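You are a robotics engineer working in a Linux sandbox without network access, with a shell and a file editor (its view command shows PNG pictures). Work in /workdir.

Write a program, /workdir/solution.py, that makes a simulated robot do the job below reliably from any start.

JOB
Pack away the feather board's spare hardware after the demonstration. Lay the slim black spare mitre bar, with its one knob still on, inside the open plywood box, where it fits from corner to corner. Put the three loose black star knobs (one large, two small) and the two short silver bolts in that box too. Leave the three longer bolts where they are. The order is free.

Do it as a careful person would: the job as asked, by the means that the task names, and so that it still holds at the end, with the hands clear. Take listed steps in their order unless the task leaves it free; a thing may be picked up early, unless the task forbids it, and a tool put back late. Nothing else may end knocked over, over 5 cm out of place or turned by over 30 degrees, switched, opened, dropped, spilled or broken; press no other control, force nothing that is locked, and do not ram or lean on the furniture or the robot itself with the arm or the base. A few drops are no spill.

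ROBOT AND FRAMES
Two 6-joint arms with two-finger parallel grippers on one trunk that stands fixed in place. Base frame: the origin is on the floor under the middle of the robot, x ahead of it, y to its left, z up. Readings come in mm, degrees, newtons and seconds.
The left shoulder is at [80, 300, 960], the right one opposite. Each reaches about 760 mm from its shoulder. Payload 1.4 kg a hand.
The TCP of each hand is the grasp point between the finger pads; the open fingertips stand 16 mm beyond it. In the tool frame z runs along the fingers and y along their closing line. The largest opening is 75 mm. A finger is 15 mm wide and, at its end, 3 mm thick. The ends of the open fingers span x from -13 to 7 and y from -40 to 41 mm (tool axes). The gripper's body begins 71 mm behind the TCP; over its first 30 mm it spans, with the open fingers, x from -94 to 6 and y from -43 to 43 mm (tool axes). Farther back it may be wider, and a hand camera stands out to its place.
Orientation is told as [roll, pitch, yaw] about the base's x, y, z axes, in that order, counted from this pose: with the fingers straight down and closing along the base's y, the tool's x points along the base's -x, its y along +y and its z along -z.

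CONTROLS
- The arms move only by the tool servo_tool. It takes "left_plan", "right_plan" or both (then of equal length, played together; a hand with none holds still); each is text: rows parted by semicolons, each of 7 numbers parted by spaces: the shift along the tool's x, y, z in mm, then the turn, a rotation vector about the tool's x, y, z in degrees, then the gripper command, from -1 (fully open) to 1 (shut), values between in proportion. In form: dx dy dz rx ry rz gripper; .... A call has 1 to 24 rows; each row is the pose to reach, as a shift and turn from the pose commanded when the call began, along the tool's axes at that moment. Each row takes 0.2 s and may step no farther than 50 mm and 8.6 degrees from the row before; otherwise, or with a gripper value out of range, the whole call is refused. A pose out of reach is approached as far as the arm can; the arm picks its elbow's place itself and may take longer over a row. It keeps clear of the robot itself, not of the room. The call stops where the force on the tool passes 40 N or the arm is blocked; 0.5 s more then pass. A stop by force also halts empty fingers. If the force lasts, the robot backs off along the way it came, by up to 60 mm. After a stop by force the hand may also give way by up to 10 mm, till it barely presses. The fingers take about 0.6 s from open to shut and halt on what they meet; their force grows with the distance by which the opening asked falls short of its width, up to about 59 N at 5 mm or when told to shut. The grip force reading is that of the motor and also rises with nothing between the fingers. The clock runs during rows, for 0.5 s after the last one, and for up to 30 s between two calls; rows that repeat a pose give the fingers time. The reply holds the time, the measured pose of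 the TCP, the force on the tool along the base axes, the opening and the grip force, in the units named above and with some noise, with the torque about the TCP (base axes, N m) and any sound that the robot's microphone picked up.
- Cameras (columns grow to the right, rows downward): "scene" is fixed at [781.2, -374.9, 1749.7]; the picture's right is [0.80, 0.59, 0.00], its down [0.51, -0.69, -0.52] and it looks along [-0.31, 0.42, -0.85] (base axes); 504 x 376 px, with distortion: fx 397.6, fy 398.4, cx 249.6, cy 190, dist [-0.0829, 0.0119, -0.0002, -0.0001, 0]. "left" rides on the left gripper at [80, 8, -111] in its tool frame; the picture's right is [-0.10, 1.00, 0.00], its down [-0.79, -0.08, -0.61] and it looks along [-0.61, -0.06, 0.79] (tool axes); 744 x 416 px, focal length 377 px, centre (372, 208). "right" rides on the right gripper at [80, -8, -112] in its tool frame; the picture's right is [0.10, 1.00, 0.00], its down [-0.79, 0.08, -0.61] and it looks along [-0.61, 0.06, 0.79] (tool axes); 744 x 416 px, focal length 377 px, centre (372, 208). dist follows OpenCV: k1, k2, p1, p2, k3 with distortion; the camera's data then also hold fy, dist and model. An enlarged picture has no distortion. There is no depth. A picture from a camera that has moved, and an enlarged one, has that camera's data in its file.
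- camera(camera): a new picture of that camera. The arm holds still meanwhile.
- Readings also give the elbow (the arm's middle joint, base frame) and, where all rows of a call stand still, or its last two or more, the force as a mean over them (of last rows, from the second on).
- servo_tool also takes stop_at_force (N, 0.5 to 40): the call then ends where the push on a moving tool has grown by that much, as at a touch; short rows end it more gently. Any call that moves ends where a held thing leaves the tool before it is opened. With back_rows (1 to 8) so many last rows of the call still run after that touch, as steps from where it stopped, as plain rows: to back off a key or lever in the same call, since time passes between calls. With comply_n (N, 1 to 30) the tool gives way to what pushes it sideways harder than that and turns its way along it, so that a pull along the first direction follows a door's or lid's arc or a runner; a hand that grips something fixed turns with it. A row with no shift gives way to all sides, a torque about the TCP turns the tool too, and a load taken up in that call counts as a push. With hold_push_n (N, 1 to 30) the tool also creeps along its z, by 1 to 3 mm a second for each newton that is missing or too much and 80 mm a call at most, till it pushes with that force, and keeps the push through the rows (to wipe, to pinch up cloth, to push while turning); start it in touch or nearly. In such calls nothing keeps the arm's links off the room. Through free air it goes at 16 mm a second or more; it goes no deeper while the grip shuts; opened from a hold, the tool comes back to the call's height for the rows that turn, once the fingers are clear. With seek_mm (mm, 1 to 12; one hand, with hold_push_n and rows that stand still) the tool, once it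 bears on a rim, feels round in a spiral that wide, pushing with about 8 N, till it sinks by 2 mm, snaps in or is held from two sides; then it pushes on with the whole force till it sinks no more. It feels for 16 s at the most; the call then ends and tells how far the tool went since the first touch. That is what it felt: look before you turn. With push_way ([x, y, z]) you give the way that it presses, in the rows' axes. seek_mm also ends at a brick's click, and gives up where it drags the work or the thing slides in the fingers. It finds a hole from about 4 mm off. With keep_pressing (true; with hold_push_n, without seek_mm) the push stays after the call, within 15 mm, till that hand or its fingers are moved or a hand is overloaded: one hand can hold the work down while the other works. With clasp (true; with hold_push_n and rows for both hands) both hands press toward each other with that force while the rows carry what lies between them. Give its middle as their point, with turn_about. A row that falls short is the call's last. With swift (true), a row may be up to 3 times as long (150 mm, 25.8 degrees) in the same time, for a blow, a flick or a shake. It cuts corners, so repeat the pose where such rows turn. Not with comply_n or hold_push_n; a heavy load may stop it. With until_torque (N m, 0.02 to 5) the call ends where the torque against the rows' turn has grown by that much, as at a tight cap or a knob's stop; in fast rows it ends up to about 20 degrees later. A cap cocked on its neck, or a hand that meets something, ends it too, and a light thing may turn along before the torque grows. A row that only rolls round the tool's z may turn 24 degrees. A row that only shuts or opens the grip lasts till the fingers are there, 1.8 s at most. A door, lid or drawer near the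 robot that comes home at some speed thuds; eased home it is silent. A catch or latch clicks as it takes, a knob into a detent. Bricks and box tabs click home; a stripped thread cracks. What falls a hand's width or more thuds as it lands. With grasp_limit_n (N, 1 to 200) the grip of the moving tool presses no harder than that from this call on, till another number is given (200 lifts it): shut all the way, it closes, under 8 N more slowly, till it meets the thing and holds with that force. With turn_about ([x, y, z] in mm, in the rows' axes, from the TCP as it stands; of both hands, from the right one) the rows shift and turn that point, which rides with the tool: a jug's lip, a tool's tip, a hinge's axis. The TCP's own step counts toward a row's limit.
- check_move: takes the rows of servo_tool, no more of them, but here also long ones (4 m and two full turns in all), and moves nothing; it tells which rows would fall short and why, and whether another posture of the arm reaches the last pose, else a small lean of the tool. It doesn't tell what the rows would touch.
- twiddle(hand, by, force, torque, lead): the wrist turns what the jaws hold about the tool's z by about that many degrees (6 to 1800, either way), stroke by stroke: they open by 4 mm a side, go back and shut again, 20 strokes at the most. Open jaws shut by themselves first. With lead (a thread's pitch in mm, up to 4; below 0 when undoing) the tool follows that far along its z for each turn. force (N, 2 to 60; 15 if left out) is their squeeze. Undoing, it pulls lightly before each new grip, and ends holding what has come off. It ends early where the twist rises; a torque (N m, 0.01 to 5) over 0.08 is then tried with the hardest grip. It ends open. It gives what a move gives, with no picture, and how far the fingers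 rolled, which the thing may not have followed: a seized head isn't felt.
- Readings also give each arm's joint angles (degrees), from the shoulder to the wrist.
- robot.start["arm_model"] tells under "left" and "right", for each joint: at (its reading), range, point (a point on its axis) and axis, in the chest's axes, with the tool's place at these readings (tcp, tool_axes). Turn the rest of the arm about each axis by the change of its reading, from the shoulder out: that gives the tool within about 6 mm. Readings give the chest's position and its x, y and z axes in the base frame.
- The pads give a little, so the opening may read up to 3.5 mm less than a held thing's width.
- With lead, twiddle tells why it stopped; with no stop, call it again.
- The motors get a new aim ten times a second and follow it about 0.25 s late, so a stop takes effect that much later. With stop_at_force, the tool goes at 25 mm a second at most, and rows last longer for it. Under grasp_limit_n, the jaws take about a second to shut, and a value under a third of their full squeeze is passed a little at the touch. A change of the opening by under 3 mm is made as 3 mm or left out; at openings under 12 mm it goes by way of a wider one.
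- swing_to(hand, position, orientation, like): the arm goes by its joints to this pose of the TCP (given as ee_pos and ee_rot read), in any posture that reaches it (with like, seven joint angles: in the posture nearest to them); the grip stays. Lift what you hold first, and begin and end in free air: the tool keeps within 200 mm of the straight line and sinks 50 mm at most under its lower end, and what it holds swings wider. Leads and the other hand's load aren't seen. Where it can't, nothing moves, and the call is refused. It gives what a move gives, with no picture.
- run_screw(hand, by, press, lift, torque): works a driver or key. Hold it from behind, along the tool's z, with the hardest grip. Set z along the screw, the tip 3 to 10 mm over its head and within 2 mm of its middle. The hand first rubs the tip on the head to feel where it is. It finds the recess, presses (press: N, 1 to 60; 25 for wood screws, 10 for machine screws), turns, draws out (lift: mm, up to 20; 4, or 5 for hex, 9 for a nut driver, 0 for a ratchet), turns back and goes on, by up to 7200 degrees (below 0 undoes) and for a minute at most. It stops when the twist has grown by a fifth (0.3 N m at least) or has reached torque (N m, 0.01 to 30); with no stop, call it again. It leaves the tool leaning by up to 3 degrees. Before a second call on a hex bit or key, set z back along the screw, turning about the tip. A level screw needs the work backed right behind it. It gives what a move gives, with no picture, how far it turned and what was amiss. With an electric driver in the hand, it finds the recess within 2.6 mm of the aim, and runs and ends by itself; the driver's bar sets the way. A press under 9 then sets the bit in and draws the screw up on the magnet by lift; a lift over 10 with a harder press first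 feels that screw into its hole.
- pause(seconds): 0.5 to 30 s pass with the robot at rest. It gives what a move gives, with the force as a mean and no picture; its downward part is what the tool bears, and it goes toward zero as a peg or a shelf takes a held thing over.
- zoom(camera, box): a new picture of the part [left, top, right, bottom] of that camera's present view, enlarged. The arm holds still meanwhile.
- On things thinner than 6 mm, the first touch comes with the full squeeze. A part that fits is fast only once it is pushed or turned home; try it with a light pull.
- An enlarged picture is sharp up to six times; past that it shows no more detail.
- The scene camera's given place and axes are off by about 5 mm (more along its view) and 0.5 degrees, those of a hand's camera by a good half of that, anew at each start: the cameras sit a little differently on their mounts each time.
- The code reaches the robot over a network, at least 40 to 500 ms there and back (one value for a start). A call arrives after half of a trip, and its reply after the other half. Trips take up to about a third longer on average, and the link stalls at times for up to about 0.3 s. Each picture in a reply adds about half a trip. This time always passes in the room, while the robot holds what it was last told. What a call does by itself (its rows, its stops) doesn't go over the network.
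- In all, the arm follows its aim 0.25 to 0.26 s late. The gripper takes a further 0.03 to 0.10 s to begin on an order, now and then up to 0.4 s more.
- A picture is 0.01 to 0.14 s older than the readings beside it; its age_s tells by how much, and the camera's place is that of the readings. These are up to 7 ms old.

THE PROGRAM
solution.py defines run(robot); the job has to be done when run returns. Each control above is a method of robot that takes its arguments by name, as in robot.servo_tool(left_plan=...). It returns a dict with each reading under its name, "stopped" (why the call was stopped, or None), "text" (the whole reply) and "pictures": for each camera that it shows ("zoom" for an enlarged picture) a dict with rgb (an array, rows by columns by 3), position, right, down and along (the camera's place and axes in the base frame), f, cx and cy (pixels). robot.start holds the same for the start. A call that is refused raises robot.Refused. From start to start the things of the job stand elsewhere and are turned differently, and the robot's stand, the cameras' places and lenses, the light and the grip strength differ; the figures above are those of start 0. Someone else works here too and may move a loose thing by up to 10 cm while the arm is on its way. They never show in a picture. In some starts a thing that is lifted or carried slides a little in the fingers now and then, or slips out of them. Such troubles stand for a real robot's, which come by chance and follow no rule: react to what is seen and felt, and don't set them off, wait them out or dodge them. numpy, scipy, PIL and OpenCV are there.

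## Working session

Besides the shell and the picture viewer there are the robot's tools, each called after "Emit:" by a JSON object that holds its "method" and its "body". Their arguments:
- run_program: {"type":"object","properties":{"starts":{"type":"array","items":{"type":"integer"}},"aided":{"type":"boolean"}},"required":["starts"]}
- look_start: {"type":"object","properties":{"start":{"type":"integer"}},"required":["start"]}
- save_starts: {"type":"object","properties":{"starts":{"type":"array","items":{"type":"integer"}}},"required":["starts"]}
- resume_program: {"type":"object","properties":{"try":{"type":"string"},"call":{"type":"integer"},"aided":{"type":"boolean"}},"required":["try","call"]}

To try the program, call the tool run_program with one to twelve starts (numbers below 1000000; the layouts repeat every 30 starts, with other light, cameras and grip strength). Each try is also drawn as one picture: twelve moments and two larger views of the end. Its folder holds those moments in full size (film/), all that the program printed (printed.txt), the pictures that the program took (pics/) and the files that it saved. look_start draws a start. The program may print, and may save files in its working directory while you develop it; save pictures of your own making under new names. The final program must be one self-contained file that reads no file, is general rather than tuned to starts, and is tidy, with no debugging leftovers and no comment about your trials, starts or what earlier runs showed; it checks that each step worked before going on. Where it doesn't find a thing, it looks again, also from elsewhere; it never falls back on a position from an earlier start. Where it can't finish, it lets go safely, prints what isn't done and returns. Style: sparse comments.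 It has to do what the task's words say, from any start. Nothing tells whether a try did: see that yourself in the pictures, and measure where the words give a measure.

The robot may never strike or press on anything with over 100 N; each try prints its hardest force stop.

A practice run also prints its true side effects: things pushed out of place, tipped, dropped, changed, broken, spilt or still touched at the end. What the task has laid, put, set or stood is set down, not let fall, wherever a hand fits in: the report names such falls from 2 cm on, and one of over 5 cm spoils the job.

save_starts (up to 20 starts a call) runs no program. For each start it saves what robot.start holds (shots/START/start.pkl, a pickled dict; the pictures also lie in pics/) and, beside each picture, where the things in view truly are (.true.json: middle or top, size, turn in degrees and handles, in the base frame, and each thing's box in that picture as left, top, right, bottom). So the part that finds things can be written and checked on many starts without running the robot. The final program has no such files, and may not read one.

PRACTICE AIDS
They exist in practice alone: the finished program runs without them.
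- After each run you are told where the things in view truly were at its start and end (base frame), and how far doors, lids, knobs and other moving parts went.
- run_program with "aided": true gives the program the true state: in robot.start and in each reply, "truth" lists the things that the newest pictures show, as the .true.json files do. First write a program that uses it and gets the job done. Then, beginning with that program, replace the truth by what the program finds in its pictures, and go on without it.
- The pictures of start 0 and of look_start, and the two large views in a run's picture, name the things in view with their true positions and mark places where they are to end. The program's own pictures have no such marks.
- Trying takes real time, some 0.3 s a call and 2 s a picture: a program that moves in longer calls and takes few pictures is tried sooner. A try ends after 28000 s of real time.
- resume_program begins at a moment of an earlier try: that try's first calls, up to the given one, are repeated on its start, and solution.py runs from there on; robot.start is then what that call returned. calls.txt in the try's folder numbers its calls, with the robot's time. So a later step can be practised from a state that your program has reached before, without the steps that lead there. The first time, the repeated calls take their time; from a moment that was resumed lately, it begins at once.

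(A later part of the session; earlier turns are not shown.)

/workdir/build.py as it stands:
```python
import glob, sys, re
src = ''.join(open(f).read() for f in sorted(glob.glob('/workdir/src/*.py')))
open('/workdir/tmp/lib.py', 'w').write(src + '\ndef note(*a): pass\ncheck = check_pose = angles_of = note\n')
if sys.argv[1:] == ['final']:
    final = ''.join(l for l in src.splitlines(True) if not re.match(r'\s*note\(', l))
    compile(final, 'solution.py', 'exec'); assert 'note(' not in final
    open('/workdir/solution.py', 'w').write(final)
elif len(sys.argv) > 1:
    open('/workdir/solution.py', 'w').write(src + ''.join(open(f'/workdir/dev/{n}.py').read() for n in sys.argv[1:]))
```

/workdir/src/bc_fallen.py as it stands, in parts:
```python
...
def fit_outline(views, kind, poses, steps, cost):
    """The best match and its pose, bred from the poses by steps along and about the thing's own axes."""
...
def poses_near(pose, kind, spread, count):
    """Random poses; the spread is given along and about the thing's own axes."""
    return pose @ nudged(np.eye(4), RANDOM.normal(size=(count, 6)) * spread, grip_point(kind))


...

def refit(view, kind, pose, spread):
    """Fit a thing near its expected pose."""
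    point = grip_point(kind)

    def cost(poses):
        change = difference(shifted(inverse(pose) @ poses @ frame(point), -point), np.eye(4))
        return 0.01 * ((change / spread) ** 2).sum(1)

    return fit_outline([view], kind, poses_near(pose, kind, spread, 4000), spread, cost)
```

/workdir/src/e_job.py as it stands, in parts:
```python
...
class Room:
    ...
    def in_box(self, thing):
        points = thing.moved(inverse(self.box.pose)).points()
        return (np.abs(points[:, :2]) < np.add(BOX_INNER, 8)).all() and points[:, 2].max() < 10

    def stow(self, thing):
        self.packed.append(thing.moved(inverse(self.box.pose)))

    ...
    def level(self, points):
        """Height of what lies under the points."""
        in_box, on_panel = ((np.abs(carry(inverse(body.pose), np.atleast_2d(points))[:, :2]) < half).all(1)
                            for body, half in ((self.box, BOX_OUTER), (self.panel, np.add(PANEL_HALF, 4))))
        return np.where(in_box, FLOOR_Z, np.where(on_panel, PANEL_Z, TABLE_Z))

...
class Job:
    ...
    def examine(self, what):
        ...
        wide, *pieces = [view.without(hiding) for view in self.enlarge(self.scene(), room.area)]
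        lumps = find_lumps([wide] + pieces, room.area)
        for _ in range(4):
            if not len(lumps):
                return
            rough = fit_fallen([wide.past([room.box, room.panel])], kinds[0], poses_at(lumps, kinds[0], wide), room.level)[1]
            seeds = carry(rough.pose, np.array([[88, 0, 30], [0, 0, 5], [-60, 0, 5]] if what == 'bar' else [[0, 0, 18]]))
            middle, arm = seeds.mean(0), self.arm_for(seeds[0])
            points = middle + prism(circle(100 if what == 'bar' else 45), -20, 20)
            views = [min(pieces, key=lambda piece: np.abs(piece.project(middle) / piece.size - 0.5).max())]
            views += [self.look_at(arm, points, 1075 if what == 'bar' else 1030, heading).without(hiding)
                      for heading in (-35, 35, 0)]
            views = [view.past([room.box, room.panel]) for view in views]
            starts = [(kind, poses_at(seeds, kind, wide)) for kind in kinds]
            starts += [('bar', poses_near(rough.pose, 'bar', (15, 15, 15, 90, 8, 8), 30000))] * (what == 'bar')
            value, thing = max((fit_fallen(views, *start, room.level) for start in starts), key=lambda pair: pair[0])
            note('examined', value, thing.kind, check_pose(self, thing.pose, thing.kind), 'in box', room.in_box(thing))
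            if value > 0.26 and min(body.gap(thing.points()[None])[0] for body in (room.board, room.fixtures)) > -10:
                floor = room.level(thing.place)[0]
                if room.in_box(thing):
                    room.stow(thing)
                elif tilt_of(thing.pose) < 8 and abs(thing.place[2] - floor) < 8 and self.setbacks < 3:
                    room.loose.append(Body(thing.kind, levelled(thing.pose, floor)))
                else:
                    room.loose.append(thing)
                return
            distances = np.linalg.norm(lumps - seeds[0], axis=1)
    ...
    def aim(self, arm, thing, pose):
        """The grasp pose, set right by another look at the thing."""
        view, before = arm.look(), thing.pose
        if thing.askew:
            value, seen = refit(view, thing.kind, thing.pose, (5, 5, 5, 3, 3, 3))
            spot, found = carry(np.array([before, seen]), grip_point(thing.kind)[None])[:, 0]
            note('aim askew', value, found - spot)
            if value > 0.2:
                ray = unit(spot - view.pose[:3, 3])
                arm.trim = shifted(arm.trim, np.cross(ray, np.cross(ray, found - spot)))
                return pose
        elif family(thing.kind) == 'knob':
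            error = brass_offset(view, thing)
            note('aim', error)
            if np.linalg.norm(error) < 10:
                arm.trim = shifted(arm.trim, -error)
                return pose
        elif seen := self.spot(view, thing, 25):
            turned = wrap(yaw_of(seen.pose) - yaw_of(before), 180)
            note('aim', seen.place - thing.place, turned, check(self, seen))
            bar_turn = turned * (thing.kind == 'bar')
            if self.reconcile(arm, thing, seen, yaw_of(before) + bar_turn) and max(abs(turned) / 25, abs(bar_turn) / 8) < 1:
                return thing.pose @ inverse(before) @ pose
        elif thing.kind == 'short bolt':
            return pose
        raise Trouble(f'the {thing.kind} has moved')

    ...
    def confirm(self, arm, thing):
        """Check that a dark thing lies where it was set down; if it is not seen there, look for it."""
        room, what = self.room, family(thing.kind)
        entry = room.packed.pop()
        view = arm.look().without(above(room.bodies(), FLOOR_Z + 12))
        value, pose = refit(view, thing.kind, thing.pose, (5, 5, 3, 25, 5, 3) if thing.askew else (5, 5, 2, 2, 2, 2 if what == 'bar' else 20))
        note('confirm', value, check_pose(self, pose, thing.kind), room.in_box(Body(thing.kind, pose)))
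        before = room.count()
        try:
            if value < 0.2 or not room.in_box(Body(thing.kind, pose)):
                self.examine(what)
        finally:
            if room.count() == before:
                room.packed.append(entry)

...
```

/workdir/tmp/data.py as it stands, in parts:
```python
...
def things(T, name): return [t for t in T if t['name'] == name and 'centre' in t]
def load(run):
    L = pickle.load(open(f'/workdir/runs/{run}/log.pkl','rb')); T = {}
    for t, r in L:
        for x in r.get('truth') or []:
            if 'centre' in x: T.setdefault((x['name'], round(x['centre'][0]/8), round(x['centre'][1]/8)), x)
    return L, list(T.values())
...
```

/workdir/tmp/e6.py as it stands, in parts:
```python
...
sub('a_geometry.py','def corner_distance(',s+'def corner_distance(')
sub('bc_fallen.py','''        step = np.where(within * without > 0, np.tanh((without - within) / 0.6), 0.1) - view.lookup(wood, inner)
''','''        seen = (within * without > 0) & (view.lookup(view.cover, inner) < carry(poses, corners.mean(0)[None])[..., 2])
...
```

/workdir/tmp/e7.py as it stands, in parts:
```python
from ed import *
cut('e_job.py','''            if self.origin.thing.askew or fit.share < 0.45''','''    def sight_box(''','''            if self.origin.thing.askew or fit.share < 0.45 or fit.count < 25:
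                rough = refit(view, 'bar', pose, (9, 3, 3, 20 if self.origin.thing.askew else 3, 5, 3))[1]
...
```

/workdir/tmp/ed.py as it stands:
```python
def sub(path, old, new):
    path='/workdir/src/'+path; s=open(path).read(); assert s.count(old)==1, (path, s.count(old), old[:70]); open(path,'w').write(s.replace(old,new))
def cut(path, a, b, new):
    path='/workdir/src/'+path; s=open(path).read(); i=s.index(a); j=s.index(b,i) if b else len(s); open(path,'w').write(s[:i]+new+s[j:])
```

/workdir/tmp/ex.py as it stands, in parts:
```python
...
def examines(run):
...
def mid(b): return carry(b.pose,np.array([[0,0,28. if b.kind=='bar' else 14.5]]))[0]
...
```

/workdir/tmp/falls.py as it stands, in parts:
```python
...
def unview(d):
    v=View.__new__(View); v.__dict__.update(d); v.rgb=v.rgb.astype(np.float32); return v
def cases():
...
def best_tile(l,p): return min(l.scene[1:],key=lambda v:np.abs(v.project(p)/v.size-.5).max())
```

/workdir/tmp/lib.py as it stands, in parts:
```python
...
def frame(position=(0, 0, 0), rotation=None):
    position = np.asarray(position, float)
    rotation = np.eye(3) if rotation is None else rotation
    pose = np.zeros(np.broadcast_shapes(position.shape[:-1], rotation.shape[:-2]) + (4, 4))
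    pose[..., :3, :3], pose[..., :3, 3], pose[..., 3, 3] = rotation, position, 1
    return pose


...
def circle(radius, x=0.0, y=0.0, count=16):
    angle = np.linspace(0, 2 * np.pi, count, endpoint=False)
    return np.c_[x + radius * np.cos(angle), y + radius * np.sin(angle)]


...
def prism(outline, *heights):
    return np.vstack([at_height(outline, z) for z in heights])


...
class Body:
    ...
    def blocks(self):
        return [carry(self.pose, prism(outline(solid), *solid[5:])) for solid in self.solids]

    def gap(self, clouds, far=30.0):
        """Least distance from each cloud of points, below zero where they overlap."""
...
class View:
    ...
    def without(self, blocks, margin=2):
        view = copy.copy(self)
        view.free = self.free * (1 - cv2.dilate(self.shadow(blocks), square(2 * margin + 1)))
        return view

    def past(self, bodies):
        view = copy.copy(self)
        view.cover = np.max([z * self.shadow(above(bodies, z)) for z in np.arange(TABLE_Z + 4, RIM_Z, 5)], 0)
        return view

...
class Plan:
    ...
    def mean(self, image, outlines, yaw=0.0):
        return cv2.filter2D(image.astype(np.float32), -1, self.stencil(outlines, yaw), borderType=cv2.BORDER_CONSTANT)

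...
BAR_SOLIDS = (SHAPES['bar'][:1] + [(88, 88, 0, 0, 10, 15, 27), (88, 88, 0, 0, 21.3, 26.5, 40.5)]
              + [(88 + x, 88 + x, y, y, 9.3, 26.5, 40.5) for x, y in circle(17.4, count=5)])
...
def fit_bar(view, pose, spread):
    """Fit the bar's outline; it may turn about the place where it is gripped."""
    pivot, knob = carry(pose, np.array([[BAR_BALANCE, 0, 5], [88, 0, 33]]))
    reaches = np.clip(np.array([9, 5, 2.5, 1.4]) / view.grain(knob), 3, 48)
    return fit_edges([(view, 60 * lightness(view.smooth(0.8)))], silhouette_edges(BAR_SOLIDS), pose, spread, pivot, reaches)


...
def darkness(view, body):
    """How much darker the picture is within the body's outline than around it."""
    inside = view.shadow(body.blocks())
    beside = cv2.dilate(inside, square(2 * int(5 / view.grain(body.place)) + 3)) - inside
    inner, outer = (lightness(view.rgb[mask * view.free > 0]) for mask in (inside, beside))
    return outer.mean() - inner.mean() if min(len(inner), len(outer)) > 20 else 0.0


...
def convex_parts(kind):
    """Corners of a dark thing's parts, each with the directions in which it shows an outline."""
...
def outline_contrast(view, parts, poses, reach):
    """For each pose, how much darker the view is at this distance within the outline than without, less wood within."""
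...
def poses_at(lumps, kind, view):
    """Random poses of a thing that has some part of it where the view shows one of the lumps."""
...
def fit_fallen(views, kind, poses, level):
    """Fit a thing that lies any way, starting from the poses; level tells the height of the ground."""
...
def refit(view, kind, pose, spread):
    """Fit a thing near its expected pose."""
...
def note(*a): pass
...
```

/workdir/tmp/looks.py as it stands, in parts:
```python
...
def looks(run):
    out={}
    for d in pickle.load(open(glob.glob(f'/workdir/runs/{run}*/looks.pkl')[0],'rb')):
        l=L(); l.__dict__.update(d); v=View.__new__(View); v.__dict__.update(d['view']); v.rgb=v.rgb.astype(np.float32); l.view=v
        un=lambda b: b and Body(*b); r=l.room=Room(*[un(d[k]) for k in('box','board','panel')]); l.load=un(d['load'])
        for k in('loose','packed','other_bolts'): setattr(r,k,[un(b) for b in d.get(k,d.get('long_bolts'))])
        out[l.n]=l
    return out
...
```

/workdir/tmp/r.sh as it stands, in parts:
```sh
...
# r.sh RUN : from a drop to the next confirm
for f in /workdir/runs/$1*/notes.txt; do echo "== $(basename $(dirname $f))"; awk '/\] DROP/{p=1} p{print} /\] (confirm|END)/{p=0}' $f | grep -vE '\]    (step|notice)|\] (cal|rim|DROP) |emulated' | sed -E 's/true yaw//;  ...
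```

View /workdir/tmp/a.png

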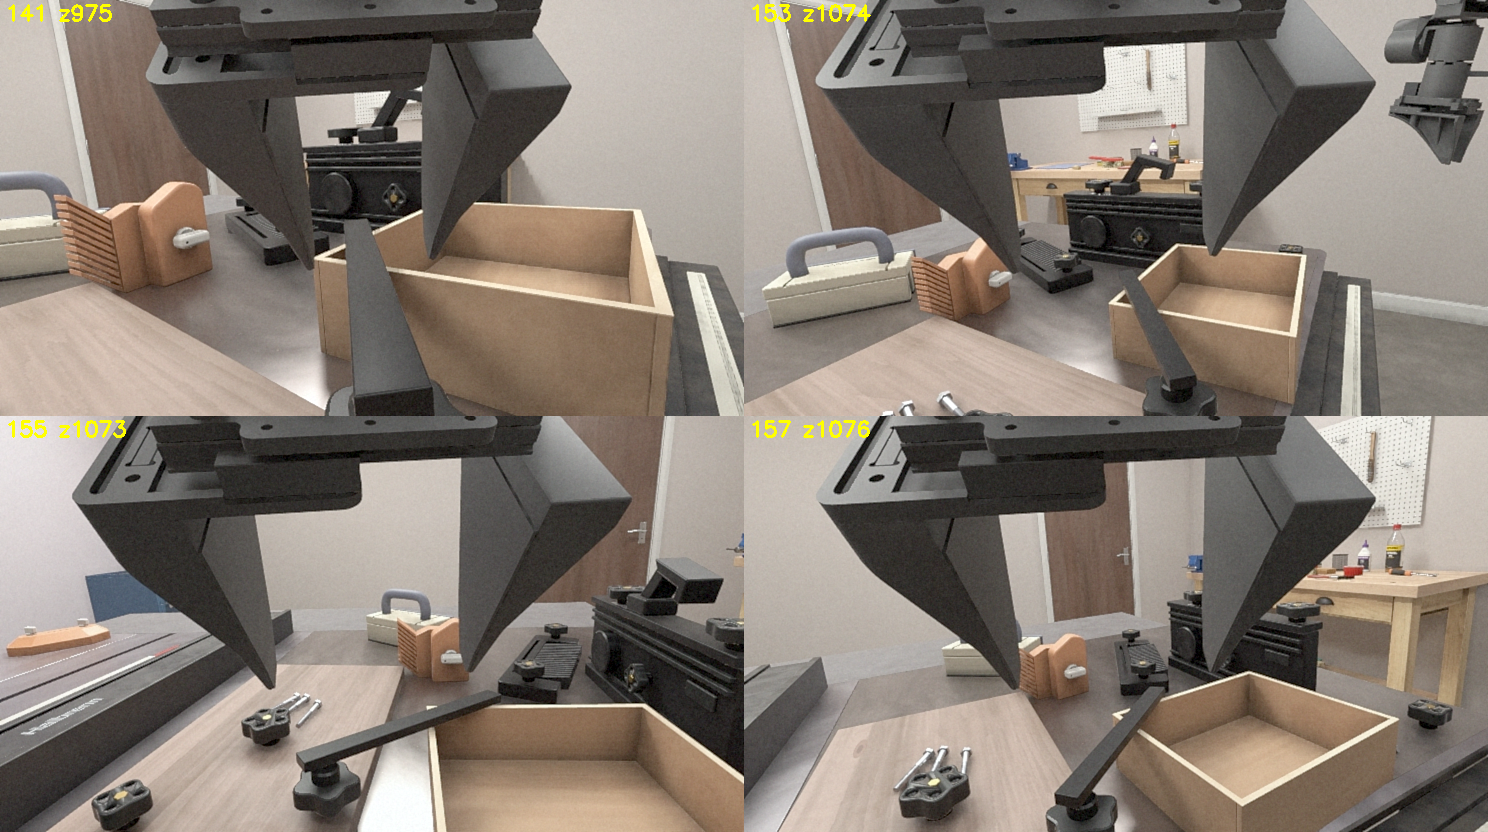

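```bash
cd /workdir/tmp && cat > t62.py <<'E'
from ex import *
out=[]
for run in ('031_start31','030_start37','030_start32'):
  for k,(n,l) in enumerate(examines(run)):
    if run=='030_start37' and k not in(1,4): continue
    r=l.room; mine=things(l.T,'spare mitre bar')[0]; place=np.array(mine['centre'])+l.off
    hide=[b for body in [r.board,r.fixtures]+r.loose for b in body.blocks()]
    line=[x for x in open(glob.glob(f'/workdir/runs/{run}*/notes.txt')[0]) if x.startswith(f'[{n}] examined')][0]
    at=np.array(line.split('[')[2].split(']')[0].split(),float)
    V=[v.without(hide).past([r.box,r.panel]) for v in [best_tile(l,at)]+l.hand]
    v,b=fit_fallen(V,'bar',poses_at(at[None],'bar',V[0]),r.level)
    out.append((f'{run}:{n}',V,b,place,r))
for l in cases():
    if l.kind!='bar': continue
    r=l.room; hide=[b for body in [r.board,r.fixtures]+[x for x in r.loose if x.kind!='bar'] for b in body.blocks()]
    V=[v.without(hide).past([r.box,r.panel]) for v in [best_tile(l,l.place)]+l.hand]
    v,b=fit_fallen(V,'bar',poses_at(l.place[None],'bar',V[0]),r.level); out.append((l.name,V,b,l.place,r))
pickle.dump([(n,[{**v.__dict__,'rgb':v.rgb.clip(0,255).astype(np.uint8),'cover':v.cover.astype(np.float16)} for v in V],b.pose,p) for n,V,b,p,r in out],open('barfits.pkl','wb'))
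E
python3 t62.py; cat > t63.py <<'E'
from ex import *
for n,V,pose,place in pickle.load(open('barfits.pkl','rb')):
    V=[unview(v) for v in V]; b=Body('bar',pose); F=[fit_bar(v,pose,(3,3,3,1,1,1)) for v in V]
    print(n,'OK ' if np.linalg.norm(mid(b)-place)<12 else 'BAD',[round(float(outline_contrast(x,convex_parts('bar'),pose[None],2.5)[0]),2) for x in V],'share',[round(float(f.share),2) for f in F],'%.2f'%(sum(f.count for f in F)/sum(f.count/max(f.share,.01) for f in F)),'dark %.2f'%np.mean([darkness(v,Body('bar',pose,BAR_SOLIDS)) for v in V]))
E
python3 t63.py
```

```text
031_start31:58 OK  [0.52, 0.35, 0.38, 0.24] share [0.96, 0.92, 0.87, 0.87] 0.91 dark 0.58
031_start31:109 BAD [0.22, 0.19, 0.48, 0.36] share [0.84, 0.75, 0.64, 0.61] 0.69 dark 0.64
031_start31:130 BAD [0.1, 0.53, 0.1, 0.12] share [0.0, 0.56, 0.0, 0.31] 0.52 dark 0.19
031_start31:136 OK  [0.37, 0.13, 0.43, 0.31] share [0.87, 0.54, 0.93, 0.78] 0.79 dark 0.61
031_start31:157 OK  [0.32, 0.09, 0.4, 0.25] share [0.85, 0.61, 0.78, 0.76] 0.77 dark 0.62
031_start31:177 OK  [0.37, -0.01, 0.38, 0.21] share [0.89, 0.47, 0.88, 0.81] 0.78 dark 0.59
031_start31:183 OK  [0.38, 0.09, 0.29, 0.26] share [0.83, 0.51, 0.81, 0.98] 0.80 dark 0.58
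031_start31:189 OK  [0.37, 0.08, 0.36, 0.24] share [0.87, 0.49, 0.88, 0.94] 0.81 dark 0.54
031_start31:209 OK  [0.36, -0.01, 0.42, 0.37] share [0.85, 0.48, 0.94, 0.87] 0.80 dark 0.62
031_start31:229 BAD [0.19, 0.1, 0.18, 0.1] share [0.16, 0.0, 0.39, 0.0] 0.24 dark 0.25
031_start31:236 OK  [0.34, 0.04, 0.38, 0.26] share [0.87, 0.43, 0.91, 0.76] 0.76 dark 0.60
031_start31:242 OK  [0.37, 0.12, 0.43, 0.44] share [0.89, 0.51, 0.87, 0.92] 0.80 dark 0.62
031_start31:263 OK  [0.38, -0.0, 0.37, 0.21] share [0.88, 0.52, 0.88, 0.82] 0.80 dark 0.62
031_start31:269 OK  [0.36, 0.21, 0.39, 0.4] share [0.87, 0.61, 0.88, 0.89] 0.82 dark 0.66
030_start37:73 BAD [0.36, 0.13, 0.28, 0.14] share [0.58, 0.34, 0.67, 0.53] 0.54 dark 0.38
030_start37:146 BAD [0.34, 0.13, 0.27, 0.13] share [0.58, 0.36, 0.64, 0.53] 0.53 dark 0.39
030_start32:67 OK  [0.48, 0.34, 0.34, 0.5] share [0.96, 0.69, 0.76, 0.91] 0.83 dark 0.80
31b OK  [0.19, 0.58, 0.63, 0.42] share [0.5, 0.78, 0.86, 0.87] 0.79 dark 0.87
35b OK  [0.72, 0.25, 0.38, 0.58] share [0.86, 0.89, 0.73, 0.91] 0.84 dark 0.81
38b OK  [0.3, 0.04, 0.49, 0.28] share [0.8, 0.81, 0.89, 0.87] 0.84 dark 0.61
41b BAD [0.26, 0.1, 0.1, 0.1] share [0.88, 0.0, 0.0, 0.0] 0.88 dark 0.23
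44b OK  [0.39, 0.12, 0.4, 0.33] share [0.91, 0.55, 0.83, 0.77] 0.76 dark 0.61
47b BAD [0.32, 0.1, 0.1, 0.1] share [0.43, 0.0, 0.0, 0.0] 0.43 dark 0.08
52b OK  [0.47, 0.36, 0.22, 0.41] share [0.62, 0.9, 0.79, 0.93] 0.81 dark 0.93
56b OK  [0.48, 0.15, 0.34, 0.56] share [0.7, 0.91, 0.72, 0.88] 0.79 dark 0.79
```

```bash
cd /workdir/tmp && cat > t64.py <<'E'
from ex import *
for run,ns in (('031',(113,141,161,193,213,247,274)),('030_start37',(162,)),('030_start32',(73,))):
  K=looks(run)
  for n in ns:
    l=K[n]; th=[b for b in l.room.loose if b.kind=='bar'][0]; v=l.view.past([l.room.box,l.room.panel]); s=f'{n}'
    for d in ((0,0,0),(0,45,0),(0,-45,0),(60,0,0)):
        value,seen=refit(v,'bar',th.pose@frame(d),(5,5,5,3,3,3)); f=fit_bar(v,seen,(3,3,3,1,1,1))
        s+=f' | {value:.2f} {f.share:.2f} {f.count} {(f.pose[:3,3]-th.place).round().astype(int) if not any(d) else ""}'
    print(s)
E
python3 t64.py
```

```text
113 | 0.10 0.44 82 [ 3 -6 -5] | 0.07 0.53 85  | 0.15 0.51 58  | 0.13 0.50 67 
141 | 0.10 0.51 84 [ 6 -4 -3] | 0.10 0.08 10  | -0.17 0.06 8  | 0.12 0.53 74 
161 | 0.12 0.47 77 [ 3 -4 -4] | 0.06 0.06 8  | -0.22 0.05 6  | 0.14 0.47 63 
193 | 0.13 0.47 77 [ 2 -6 -3] | 0.07 0.05 6  | -0.18 0.06 8  | 0.14 0.48 67 
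213 | 0.10 0.50 79 [ 0 -2 -3] | 0.10 0.08 10  | -0.15 0.07 9  | 0.12 0.55 73 
247 | 0.12 0.53 89 [ 3 -3  1] | 0.09 0.09 12  | -0.17 0.08 9  | 0.14 0.52 72 
274 | 0.13 0.46 74 [ 2 -3 -4] | 0.08 0.09 11  | -0.15 0.08 10  | 0.13 0.48 65 
162 | 0.32 0.71 124 [-1  1 -2] | 0.10 0.00 0  | -0.07 0.30 42  | 0.27 0.61 87 
73 | 0.33 0.75 129 [ 1 -1  0] | 0.06 0.25 25  | -0.02 0.35 50  | 0.30 0.71 101 
```

```bash
cd /workdir/tmp && cat > e8.py <<'E'
from ed import *
sub('bc_fallen.py','def refit(','''def bar_agreement(views, pose):
    """The share of a bar's visible edges that the views bear out."""
    fits = [fit_bar(view, pose, (3, 3, 3, 1, 1, 1)) for view in views]
    return np.average([fit.share for fit in fits], weights=[fit.count + 1 for fit in fits])


def refit(''')
cut('bc_fallen.py','def refit(','    point = grip','''def refit(view, kind, pose, spread):
    """Fit a thing near its expected pose; tells whether it shows there, and its pose."""
''')
sub('bc_fallen.py','''    return fit_outline([view], kind, poses_near(pose, kind, spread, 4000), spread, cost)''','''    value, seen = fit_outline([view], kind, poses_near(pose, kind, spread, 4000), spread, cost)
    note('refit', value)
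    return value > 0.2 or kind == 'bar' and bar_agreement([view], seen) > 0.42, seen''')
sub('e_job.py','''            value, seen = refit(view, thing.kind, thing.pose, (5, 5, 5, 3, 3, 3))''','''            there, seen = refit(view.past([self.room.box, self.room.panel]), thing.kind, thing.pose, (5, 5, 5, 3, 3, 3))''')
sub('e_job.py','''            note('aim askew', value, found - spot)
            if value > 0.2:''','''            note('aim askew', there, found - spot)
            if there:''')
sub('e_job.py','''        value, pose = refit(view, thing.kind, thing.pose, (5, 5, 3, 25, 5, 3) if thing.askew else (5, 5, 2, 2, 2, 2 if what == 'bar' else 20))
        note('confirm', value,''','''        spread = (5, 5, 3, 25, 5, 3) if thing.askew else (5, 5, 2, 2, 2, 2 if what == 'bar' else 20)
        there, pose = refit(view, thing.kind, thing.pose, spread)
        note('confirm', there,''')
sub('e_job.py','''            if value < 0.2 or not room.in_box(Body(thing.kind, pose)):''','''            if not (there and room.in_box(Body(thing.kind, pose))):''')
sub('e_job.py','''            if value > 0.26 and min(body.gap(thing.points()[None])[0] for body in (room.board, room.fixtures)) > -10:
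''','''            plain = value > 0.2 and bar_agreement(views, thing.pose) > 0.66 if what == 'bar' else value > 0.27
            if plain and room.has_place_for(thing):
''')
sub('e_job.py','''    def stow(self, thing):''','''    def has_place_for(self, thing):
        points = thing.points()
        return (points[:, 0].mean() > self.near_edge - 20 and points[:, 2].min() < self.level(points).max() + 60
                and min(body.gap(points[None])[0] for body in (self.board, self.fixtures)) > -10)

    def stow(self, thing):''')
sub('e_job.py','''            points = middle + prism(circle(100 if what == 'bar' else 45), -20, 20)
''','''            points = np.vstack([seed + prism(circle(45), -20, 20) for seed in (*seeds, seeds[0])])
''')
sub('e_job.py',"1075 if what == 'bar' else 1030","1100 if what == 'bar' else 1030")
E
python3 e8.py && cd .. && python3 build.py rec main drop dropcfg short
```

```text
(no output)
```

Emit:
{"method": "run_program", "body": {"starts": [31,34], "aided": true}}

```text
start 31: the program ran to its end; ended at 209 s after 102 calls; force stops 0; side effects: none; picture: runs/032_start31/film.png
truly, at the start (base frame, mm): spare mitre bar middle [589.0, 177.0, 918.0], turned 144.0 degrees; plywood box top [506.0, -27.0, 875.0], turned 94.0 degrees; large star knob middle [577.0, 260.0, 905.0], turned 110.0 degrees; plywood box middle [506.0, -27.0, 901.0], turned 94.0 degrees; small four-lobed knob middle [462.0, -278.0, 883.0], turned 138.0 degrees; small four-lobed knob middle [448.0, 324.0, 903.0], turned 105.0 degrees; short hex bolt middle [462.0, 153.0, 894.0], turned 179.0 degrees; short hex bolt middle [452.0, -168.0, 874.0], turned -180.0 degrees; fence lock lever middle [277.0, 488.0, 772.0], turned to -0.0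 degrees (shut 0.0, open 70.0); threaded star knob middle [518.0, 228.0, 918.0], turned 144.0 degrees; tall board far knob middle [570.0, -177.0, 1013.0], turned to 0.0 degrees (shut 0.0, open 270.0); tall board comb middle [696.0, -212.0, 939.0], slid to 0.0 (shut 0.0, open 9.0); tall board side knob middle [675.0, -154.0, 930.0], turned to 0.0 degrees (shut 0.0, open 270.0); walnut panel middle [627.0, 258.0, 880.0], turned 88.0 degrees; tall black feather board middle [697.0, -177.0, 944.0], turned -180.0 degrees; hold-down arm middle [672.0, -179.0, 1041.0], turned to -0.0 degrees (shut 0.0, open 60.0)
truly, at the end (base frame, mm): spare mitre bar middle [507.0, -29.0, 884.0], turned 127.0 degrees; plywood box top [506.0, -28.0, 875.0], turned 94.0 degrees; large star knob middle [577.0, 260.0, 905.0], turned 110.0 degrees; plywood box middle [506.0, -28.0, 901.0], turned 94.0 degrees; small four-lobed knob middle [462.0, -278.0, 883.0], turned 138.0 degrees; small four-lobed knob middle [448.0, 324.0, 903.0], turned 105.0 degrees; short hex bolt middle [456.0, 152.0, 894.0], turned 23.0 degrees; short hex bolt middle [452.0, -168.0, 874.0], turned -180.0 degrees; fence lock lever middle [277.0, 488.0, 772.0], turned to -0.0 degrees (shut 0.0, open 70.0); tall board far knob middle [570.0, -177.0, 1013.0], turned to 0.0 degrees (shut 0.0, open 270.0); plywood board middle [594.0, 603.0, 879.0], turned 90.0 degrees; walnut panel middle [627.0, 258.0, 880.0], turned 88.0 degrees
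truly, parts that move: fence lock lever turns from 0 (shut) to 70 (open) degrees: -0 at the start, -0 to -0 on the way, -0 at the end; tall board far knob turns from 0 (shut) to 270 (open) degrees: 0 at the start, 0 to 0 on the way, 0 at the end; tall board comb slides from 0 (shut) to 9 (open) mm: 0 at the start, 0 to 0 on the way, 0 at the end; tall board side knob turns from 0 (shut) to 270 (open) degrees: 0 at the start, 0 to 0 on the way, 0 at the end; hold-down arm turns from 0 (shut) to 60 (open) degrees: -0 at the start, -0 to -0 on the way, -0 at the end; tall board near knob turns from 0 (shut) to 270 (open) degrees: 0 at the start, 0 to 0 on the way, 0 at the end; small board magnet knob turns from 0 (shut) to 180 (open) degrees: -0 at the start, -0 to -0 on the way, -0 at the end; rip fence slides from -90 (shut) to 360 (open) mm: 0 at the start, 0 to 0 on the way, 0 at the end
Setback: emulated slip
The bar, three knobs and two short bolts are in the box.

start 34: the program ran to its end; ended at 634 s after 207 calls; force stops 0; side effects: none; picture: runs/032_start34/film.png
truly, at the start (base frame, mm): spare mitre bar middle [589.0, 127.0, 918.0], turned 144.0 degrees; plywood box top [591.0, -73.0, 875.0], turned 176.0 degrees; large star knob middle [577.0, 210.0, 905.0], turned 110.0 degrees; plywood box middle [591.0, -73.0, 901.0], turned 176.0 degrees; small four-lobed knob middle [514.0, -377.0, 883.0], turned 109.0 degrees; small four-lobed knob middle [575.0, 297.0, 903.0], turned 89.0 degrees; short hex bolt middle [462.0, 103.0, 894.0], turned 179.0 degrees; short hex bolt middle [452.0, -218.0, 874.0], turned -180.0 degrees; threaded star knob middle [518.0, 178.0, 918.0], turned 144.0 degrees; tall board far knob middle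 [570.0, -227.0, 1013.0], turned to 0.0 degrees (shut 0.0, open 270.0); walnut panel middle [627.0, 208.0, 880.0], turned 88.0 degrees; hex bolt middle [635.0, 183.0, 894.0], turned -94.0 degrees; hex bolt middle [658.0, 230.0, 894.0], turned -116.0 degrees; hex bolt middle [652.0, 210.0, 894.0], turned -102.0 degrees; tall board side knob middle [675.0, -204.0, 930.0], turned to 0.0 degrees (shut 0.0, open 270.0); tall board comb middle [696.0, -262.0, 939.0], slid to 0.0 (shut 0.0, open 9.0)
truly, at the end (base frame, mm): spare mitre bar middle [600.0, -121.0, 924.0], turned 142.0 degrees; plywood box top [592.0, -91.0, 875.0], turned -178.0 degrees; large star knob middle [577.0, 210.0, 905.0], turned 110.0 degrees; plywood box middle [592.0, -91.0, 901.0], turned -178.0 degrees; small four-lobed knob middle [514.0, -377.0, 883.0], turned 109.0 degrees; small four-lobed knob middle [575.0, 297.0, 903.0], turned 90.0 degrees; short hex bolt middle [462.0, 103.0, 894.0], turned 178.0 degrees; short hex bolt middle [452.0, -218.0, 874.0], turned -180.0 degrees; tall board far knob middle [570.0, -227.0, 1013.0], turned to 0.0 degrees (shut 0.0, open 270.0); plywood board middle [594.0, 553.0, 879.0], turned 90.0 degrees; teal board fifth feather middle [515.0, 683.0, 880.0], turned to 0.0 degrees (shut 0.0, open 14.0); teal board fourth feather middle [539.0, 683.0, 880.0], turned to 0.0 degrees (shut 0.0, open 14.0); teal board third feather middle [563.0, 683.0, 880.0], turned to 0.0 degrees (shut 0.0, open 14.0); hold-down arm middle [672.0, -229.0, 1041.0], turned to -0.0 degrees (shut 0.0, open 60.0); rip fence middle [695.0, 438.0, 896.0], slid to 0.0 (shut -90.0, open 360.0)
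truly, parts that move: tall board far knob turns from 0 (shut) to 270 (open) degrees: 0 at the start, 0 to 0 on the way, 0 at the end; tall board side knob turns from 0 (shut) to 270 (open) degrees: 0 at the start, 0 to 0 on the way, 0 at the end; tall board comb slides from 0 (shut) to 9 (open) mm: 0 at the start, 0 to 0 on the way, 0 at the end; hold-down arm turns from 0 (shut) to 60 (open) degrees: -0 at the start, -0 to -0 on the way, -0 at the end; teal board fifth feather turns from 0 (shut) to 14 (open) degrees: 0 at the start, 0 to 0 on the way, 0 at the end; tall board near knob turns from 0 (shut) to 270 (open) degrees: 0 at the start, 0 to 0 on the way, 0 at the end; teal board fourth feather turns from 0 (shut) to 14 (open) degrees: 0 at the start, 0 to 0 on the way, 0 at the end; teal board third feather turns from 0 (shut) to 14 (open) degrees: 0 at the start, 0 to 0 on the way, 0 at the end
Setback: emulated slip
Setback: no bar is to be seen
Setback: the box has moved
The bar, three knobs and two short bolts are in the box.
```

```bash
cd /workdir && for r in 032_start31 032_start34; do awk '/\] DROP/{p=1} p{print}' runs/$r/notes.txt | grep -vE '\]    (notice)|\] (cal) ' | sed -E 's/true yaw//; s/\. / /g; s/\.\]/]/g' | tr -s ' ' | cut -c1-135 | (if [ $r = 032_start31 ]; then grep -v step; else cat; fi); done
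```

```text
[42] DROP bar 0.67 [544.9 53.4 965.2]
[45] FELL [([545.0, 103.0, 879.0], 147, [831.0, 927.0])]
[45] TROUBLE emulated slip
[62] examined 0.31 bar [548 108 878] tilt 147/147 err [ 3 5 -1] knob [3 5 0] in box False
[68] examined 0.31 bar [547 109 877] tilt 148/147 err [ 2 6 -2] knob [ 2 6 -1] in box False
[69] grasp bar [553 122 901] yaw 177 err [ 7.6 19.3] 177 tilt 147 z [831.0, 927.0] cost 52 [-3 28 -0] 34.65 [40.4]
[72] refit 0.33
[72] aim askew True [ 5.3 0.4 -5.4]
[79] gripped 19.4 [ 0.6 -0.2 -0.9 -0.1 0.1 -0 ]
[82] held 0.73 72 [-3.2 -3.2 -1.3 0.3 1.2 -0.3] 19.4
[82] refit 0.3
[82] held again 0.7 72 [505 109 963] tilt 148/147 err [ 3 3 -1] knob [2 4 1]
[82] placing bar cost 11 [-54 30 3] [ 0.6 -12.8 -26.4] [29.8]
[84] held 0.66 70 [-0.4 0.6 -1.1 0.2 -0.9 -0.1] 19.4
[84] refit 0.26
[84] held again 0.71 68 [509 -26 961] tilt 151/150 err [3 2 2] knob [4 3 1]
[84] rim 1.0 147 [ 0.3 1.3 -1.8 0.1 -0 0.1]
[86] held 0.72 71 [ 0.1 0.3 -0.6 0 -0.3 0.1] 19.4
[86] refit 0.27
[86] held again 0.77 72 [510 -25 947] tilt 151/150 err [ 4 4 -1] knob [ 4 4 -1]
[86] rim 1.0 151 [-0.3 -0.4 0.7 -0.1 -0.1 -0.1]
[96] down [ 2.5 -0.6 2 -0.7 -0.9 0.1]
[99] placed [526 -21 911] yaw 127 err [18.9 7.6] 127 tilt 147 z [836.0, 932.0]
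[100] refit 0.2
[100] confirm True [520 -16 880] tilt 170/147 err [13 13 -4] knob [12 14 -5] True
[102] END 
[40] DROP bar 0.52 [567.1 32.6 973.9]
[43] FELL [([605.0, 25.0, 893.0], 58, [870.0, 915.0])]
[43] TROUBLE emulated slip
[57] examined 0.14 bar [690 -13 940] tilt 57/58 err [ 85 -38 47] knob [105 -15 87] in box False
[63] examined 0.17 bar [578 32 934] tilt 74/58 err [-27 7 41] knob [127 -21 93] in box False
[69] examined 0.14 bar [465 367 918] tilt 105/58 err [-140 342 25] knob [ 17 332 73] in box False
[75] examined 0.15 bar [579 45 928] tilt 112/58 err [-26 20 35] knob [130 -4 86] in box False
[118] TROUBLE no bar is to be seen
[130] examined 0.21 bar [577 21 884] tilt 57/58 err [-28 -4 -9] knob [-30 -6 -7] in box False
[131] grasp bar [581 44 869] yaw 167 err [-23.7 19.3] 165 tilt 58 z [870.0, 915.0] cost 67 [-13 44 -4] 33.0 [42]
[136] refit 0.1
[136] aim askew True [-5 0.1 -1.7]
[139] step [-0.3 -0.2 -0 ] 2.1
[140] step [0 0.1 1.3] 1.3
[141] step [-0.3 0.5 1.4] 0.19
[142] step [ 1.1 -0.4 3.6] 2.11
[143] step [ 2.5 -1.1 6.3] 2.78
[144] step [ 2.8 -1.3 9.5] 3.12
[145] touched [ 3.1 -1.1 -2.1 -0.2 -1.1 -0 ]
[147] gripped 8.1 [ 9.3 -5.4 7.6 -1.6 -3 -0.1]
[150] held 0.12 17 [ 4.4 -2.9 -0.5 0.2 -1.5 -0.1] 8.1
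[150] refit 0.08
[150] held again 0.24 35 [479 38 974] tilt 71/85 err [-35 -15 -8] knob [-34 -10 -11]
[150] placing bar cost 30 [-46 53 -2] [-13 -2.6 -42.9] [19.7]
[152] held 0.2 38 [-4.2 0.5 2.5 -0.1 -5.2 0.1] 8.1
[152] refit 0.12
[152] held again 0.24 42 [565 -95 986] tilt 62/88 err [-26 -2 -5] knob [-30 -6 -6]
[152] rim 0.96 86 [ 2.2 15.4 -6.6 1 -2.7 -3.1]
[152] BOX MOVED [572.9 -81 933 ] [569.8 -97.2 940 ]
[152] TROUBLE the box has moved
[154] placing bar cost 34 [-42 53 -2] [-13.4 -5.1 -42.3] [19.4]
[156] held 0.2 37 [-6.4 2 2.8 0.2 -5.5 -0 ] 8.1
[156] refit 0.13
[156] held again 0.22 39 [ 562 -110 981] tilt 61/88 err [-26 -4 -7] knob [-31 -9 -7]
[156] rim 0.94 89 [ 4.8 2.2 -5 0.4 -0.6 -2.5]
[159] held 0.2 36 [-3.4 0.4 1.4 0.1 -5.5 0 ] 8.1
[159] refit 0.16
[159] held again 0.38 40 [ 568 -111 986] tilt 18/87 err [-25 3 -0] knob [-21 9 -9]
[159] rim 0.98 86 [ 4.3 0.1 -0.3 -0.1 0.4 -0.5]
[163] step [-1.3 0.1 -0.9] -1.31
[164] step [-1.6 0.4 -0.4] 0.5
[165] step [-0.9 -0 0.7] 1.1
[166] step [ 1.2 -1.6 5.9] 5.17
[167] step [ 5.4 -5.9 13.7] 7.85
[168] step [ 6.9 -6 16 ] 2.27
[169] step [ 8 -7.9 18.4] 2.4
[170] step [ 9.4 -7.6 21.5] 3.08
[171] step [ 9.8 -9.3 24.2] 2.72
[171] down [ 9.8 -9.3 8.2 -3.3 -4.3 -0.1]
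[174] placed [ 596 -103 902] yaw 139 err [-3.7 18.3] 142 tilt 66 z [875.0, 974.0]
[175] refit 0.09
[175] confirm True [ 581 -121 911] tilt 79/66 err [-19 -0 -13] knob [-22 1 -3] False
[187] examined 0.17 bar [ 535 -357 949] tilt 34/66 err [ -65 -236 25] knob [ -68 -313 -1] in box False
[194] examined 0.23 bar [372 224 882] tilt 121/66 err [-228 345 -42] in box False
[200] examined 0.21 bar [370 218 881] tilt 119/66 err [-230 339 -43] in box False
[206] examined 0.28 bar [484 246 908] tilt 3/66 err [-116 367 -16] knob [ 24 269 5] in box False
[207] END 
```

View /workdir/runs/032_start34/film.png

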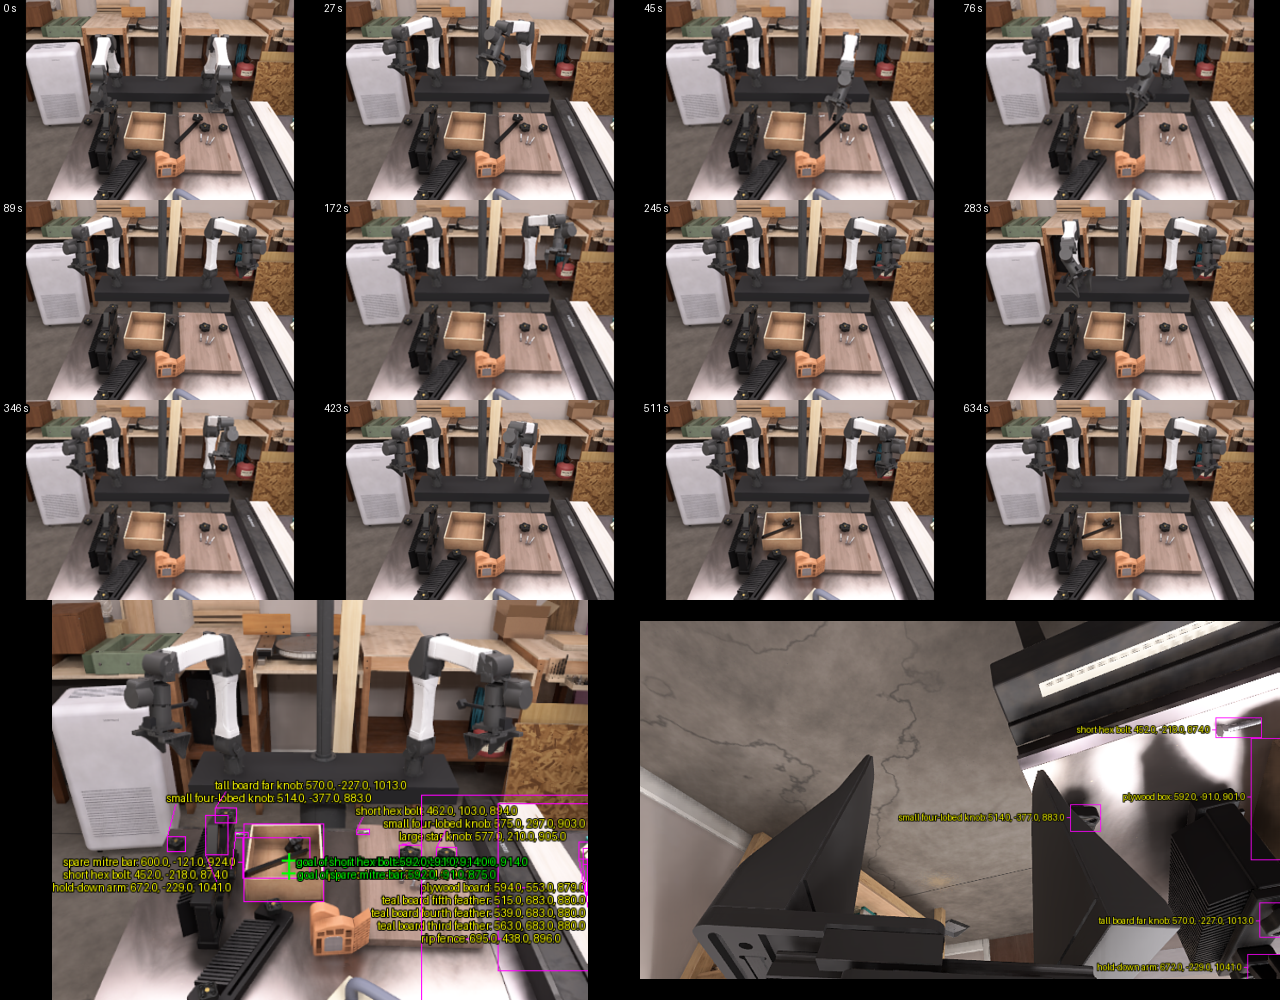

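```bash
cd /workdir/tmp && python3 looks.py 032_start34 126 128 130 136 150 159 175 57 63 | tail -1 | cut -c1-300
```

```text
[10, 13, 16, 19, 24, 39, 53, 55, 57, 59, 61, 63, 65, 67, 69, 71, 73, 75, 79, 81, 83, 86, 89, 92, 95, 97, 99, 101, 103, 105, 108, 110, 112, 114, 116, 118, 126, 128, 130, 136, 150, 152, 156, 159, 175, 183, 185, 187, 190, 192, 194, 196, 198, 200, 202, 204, 206]
```

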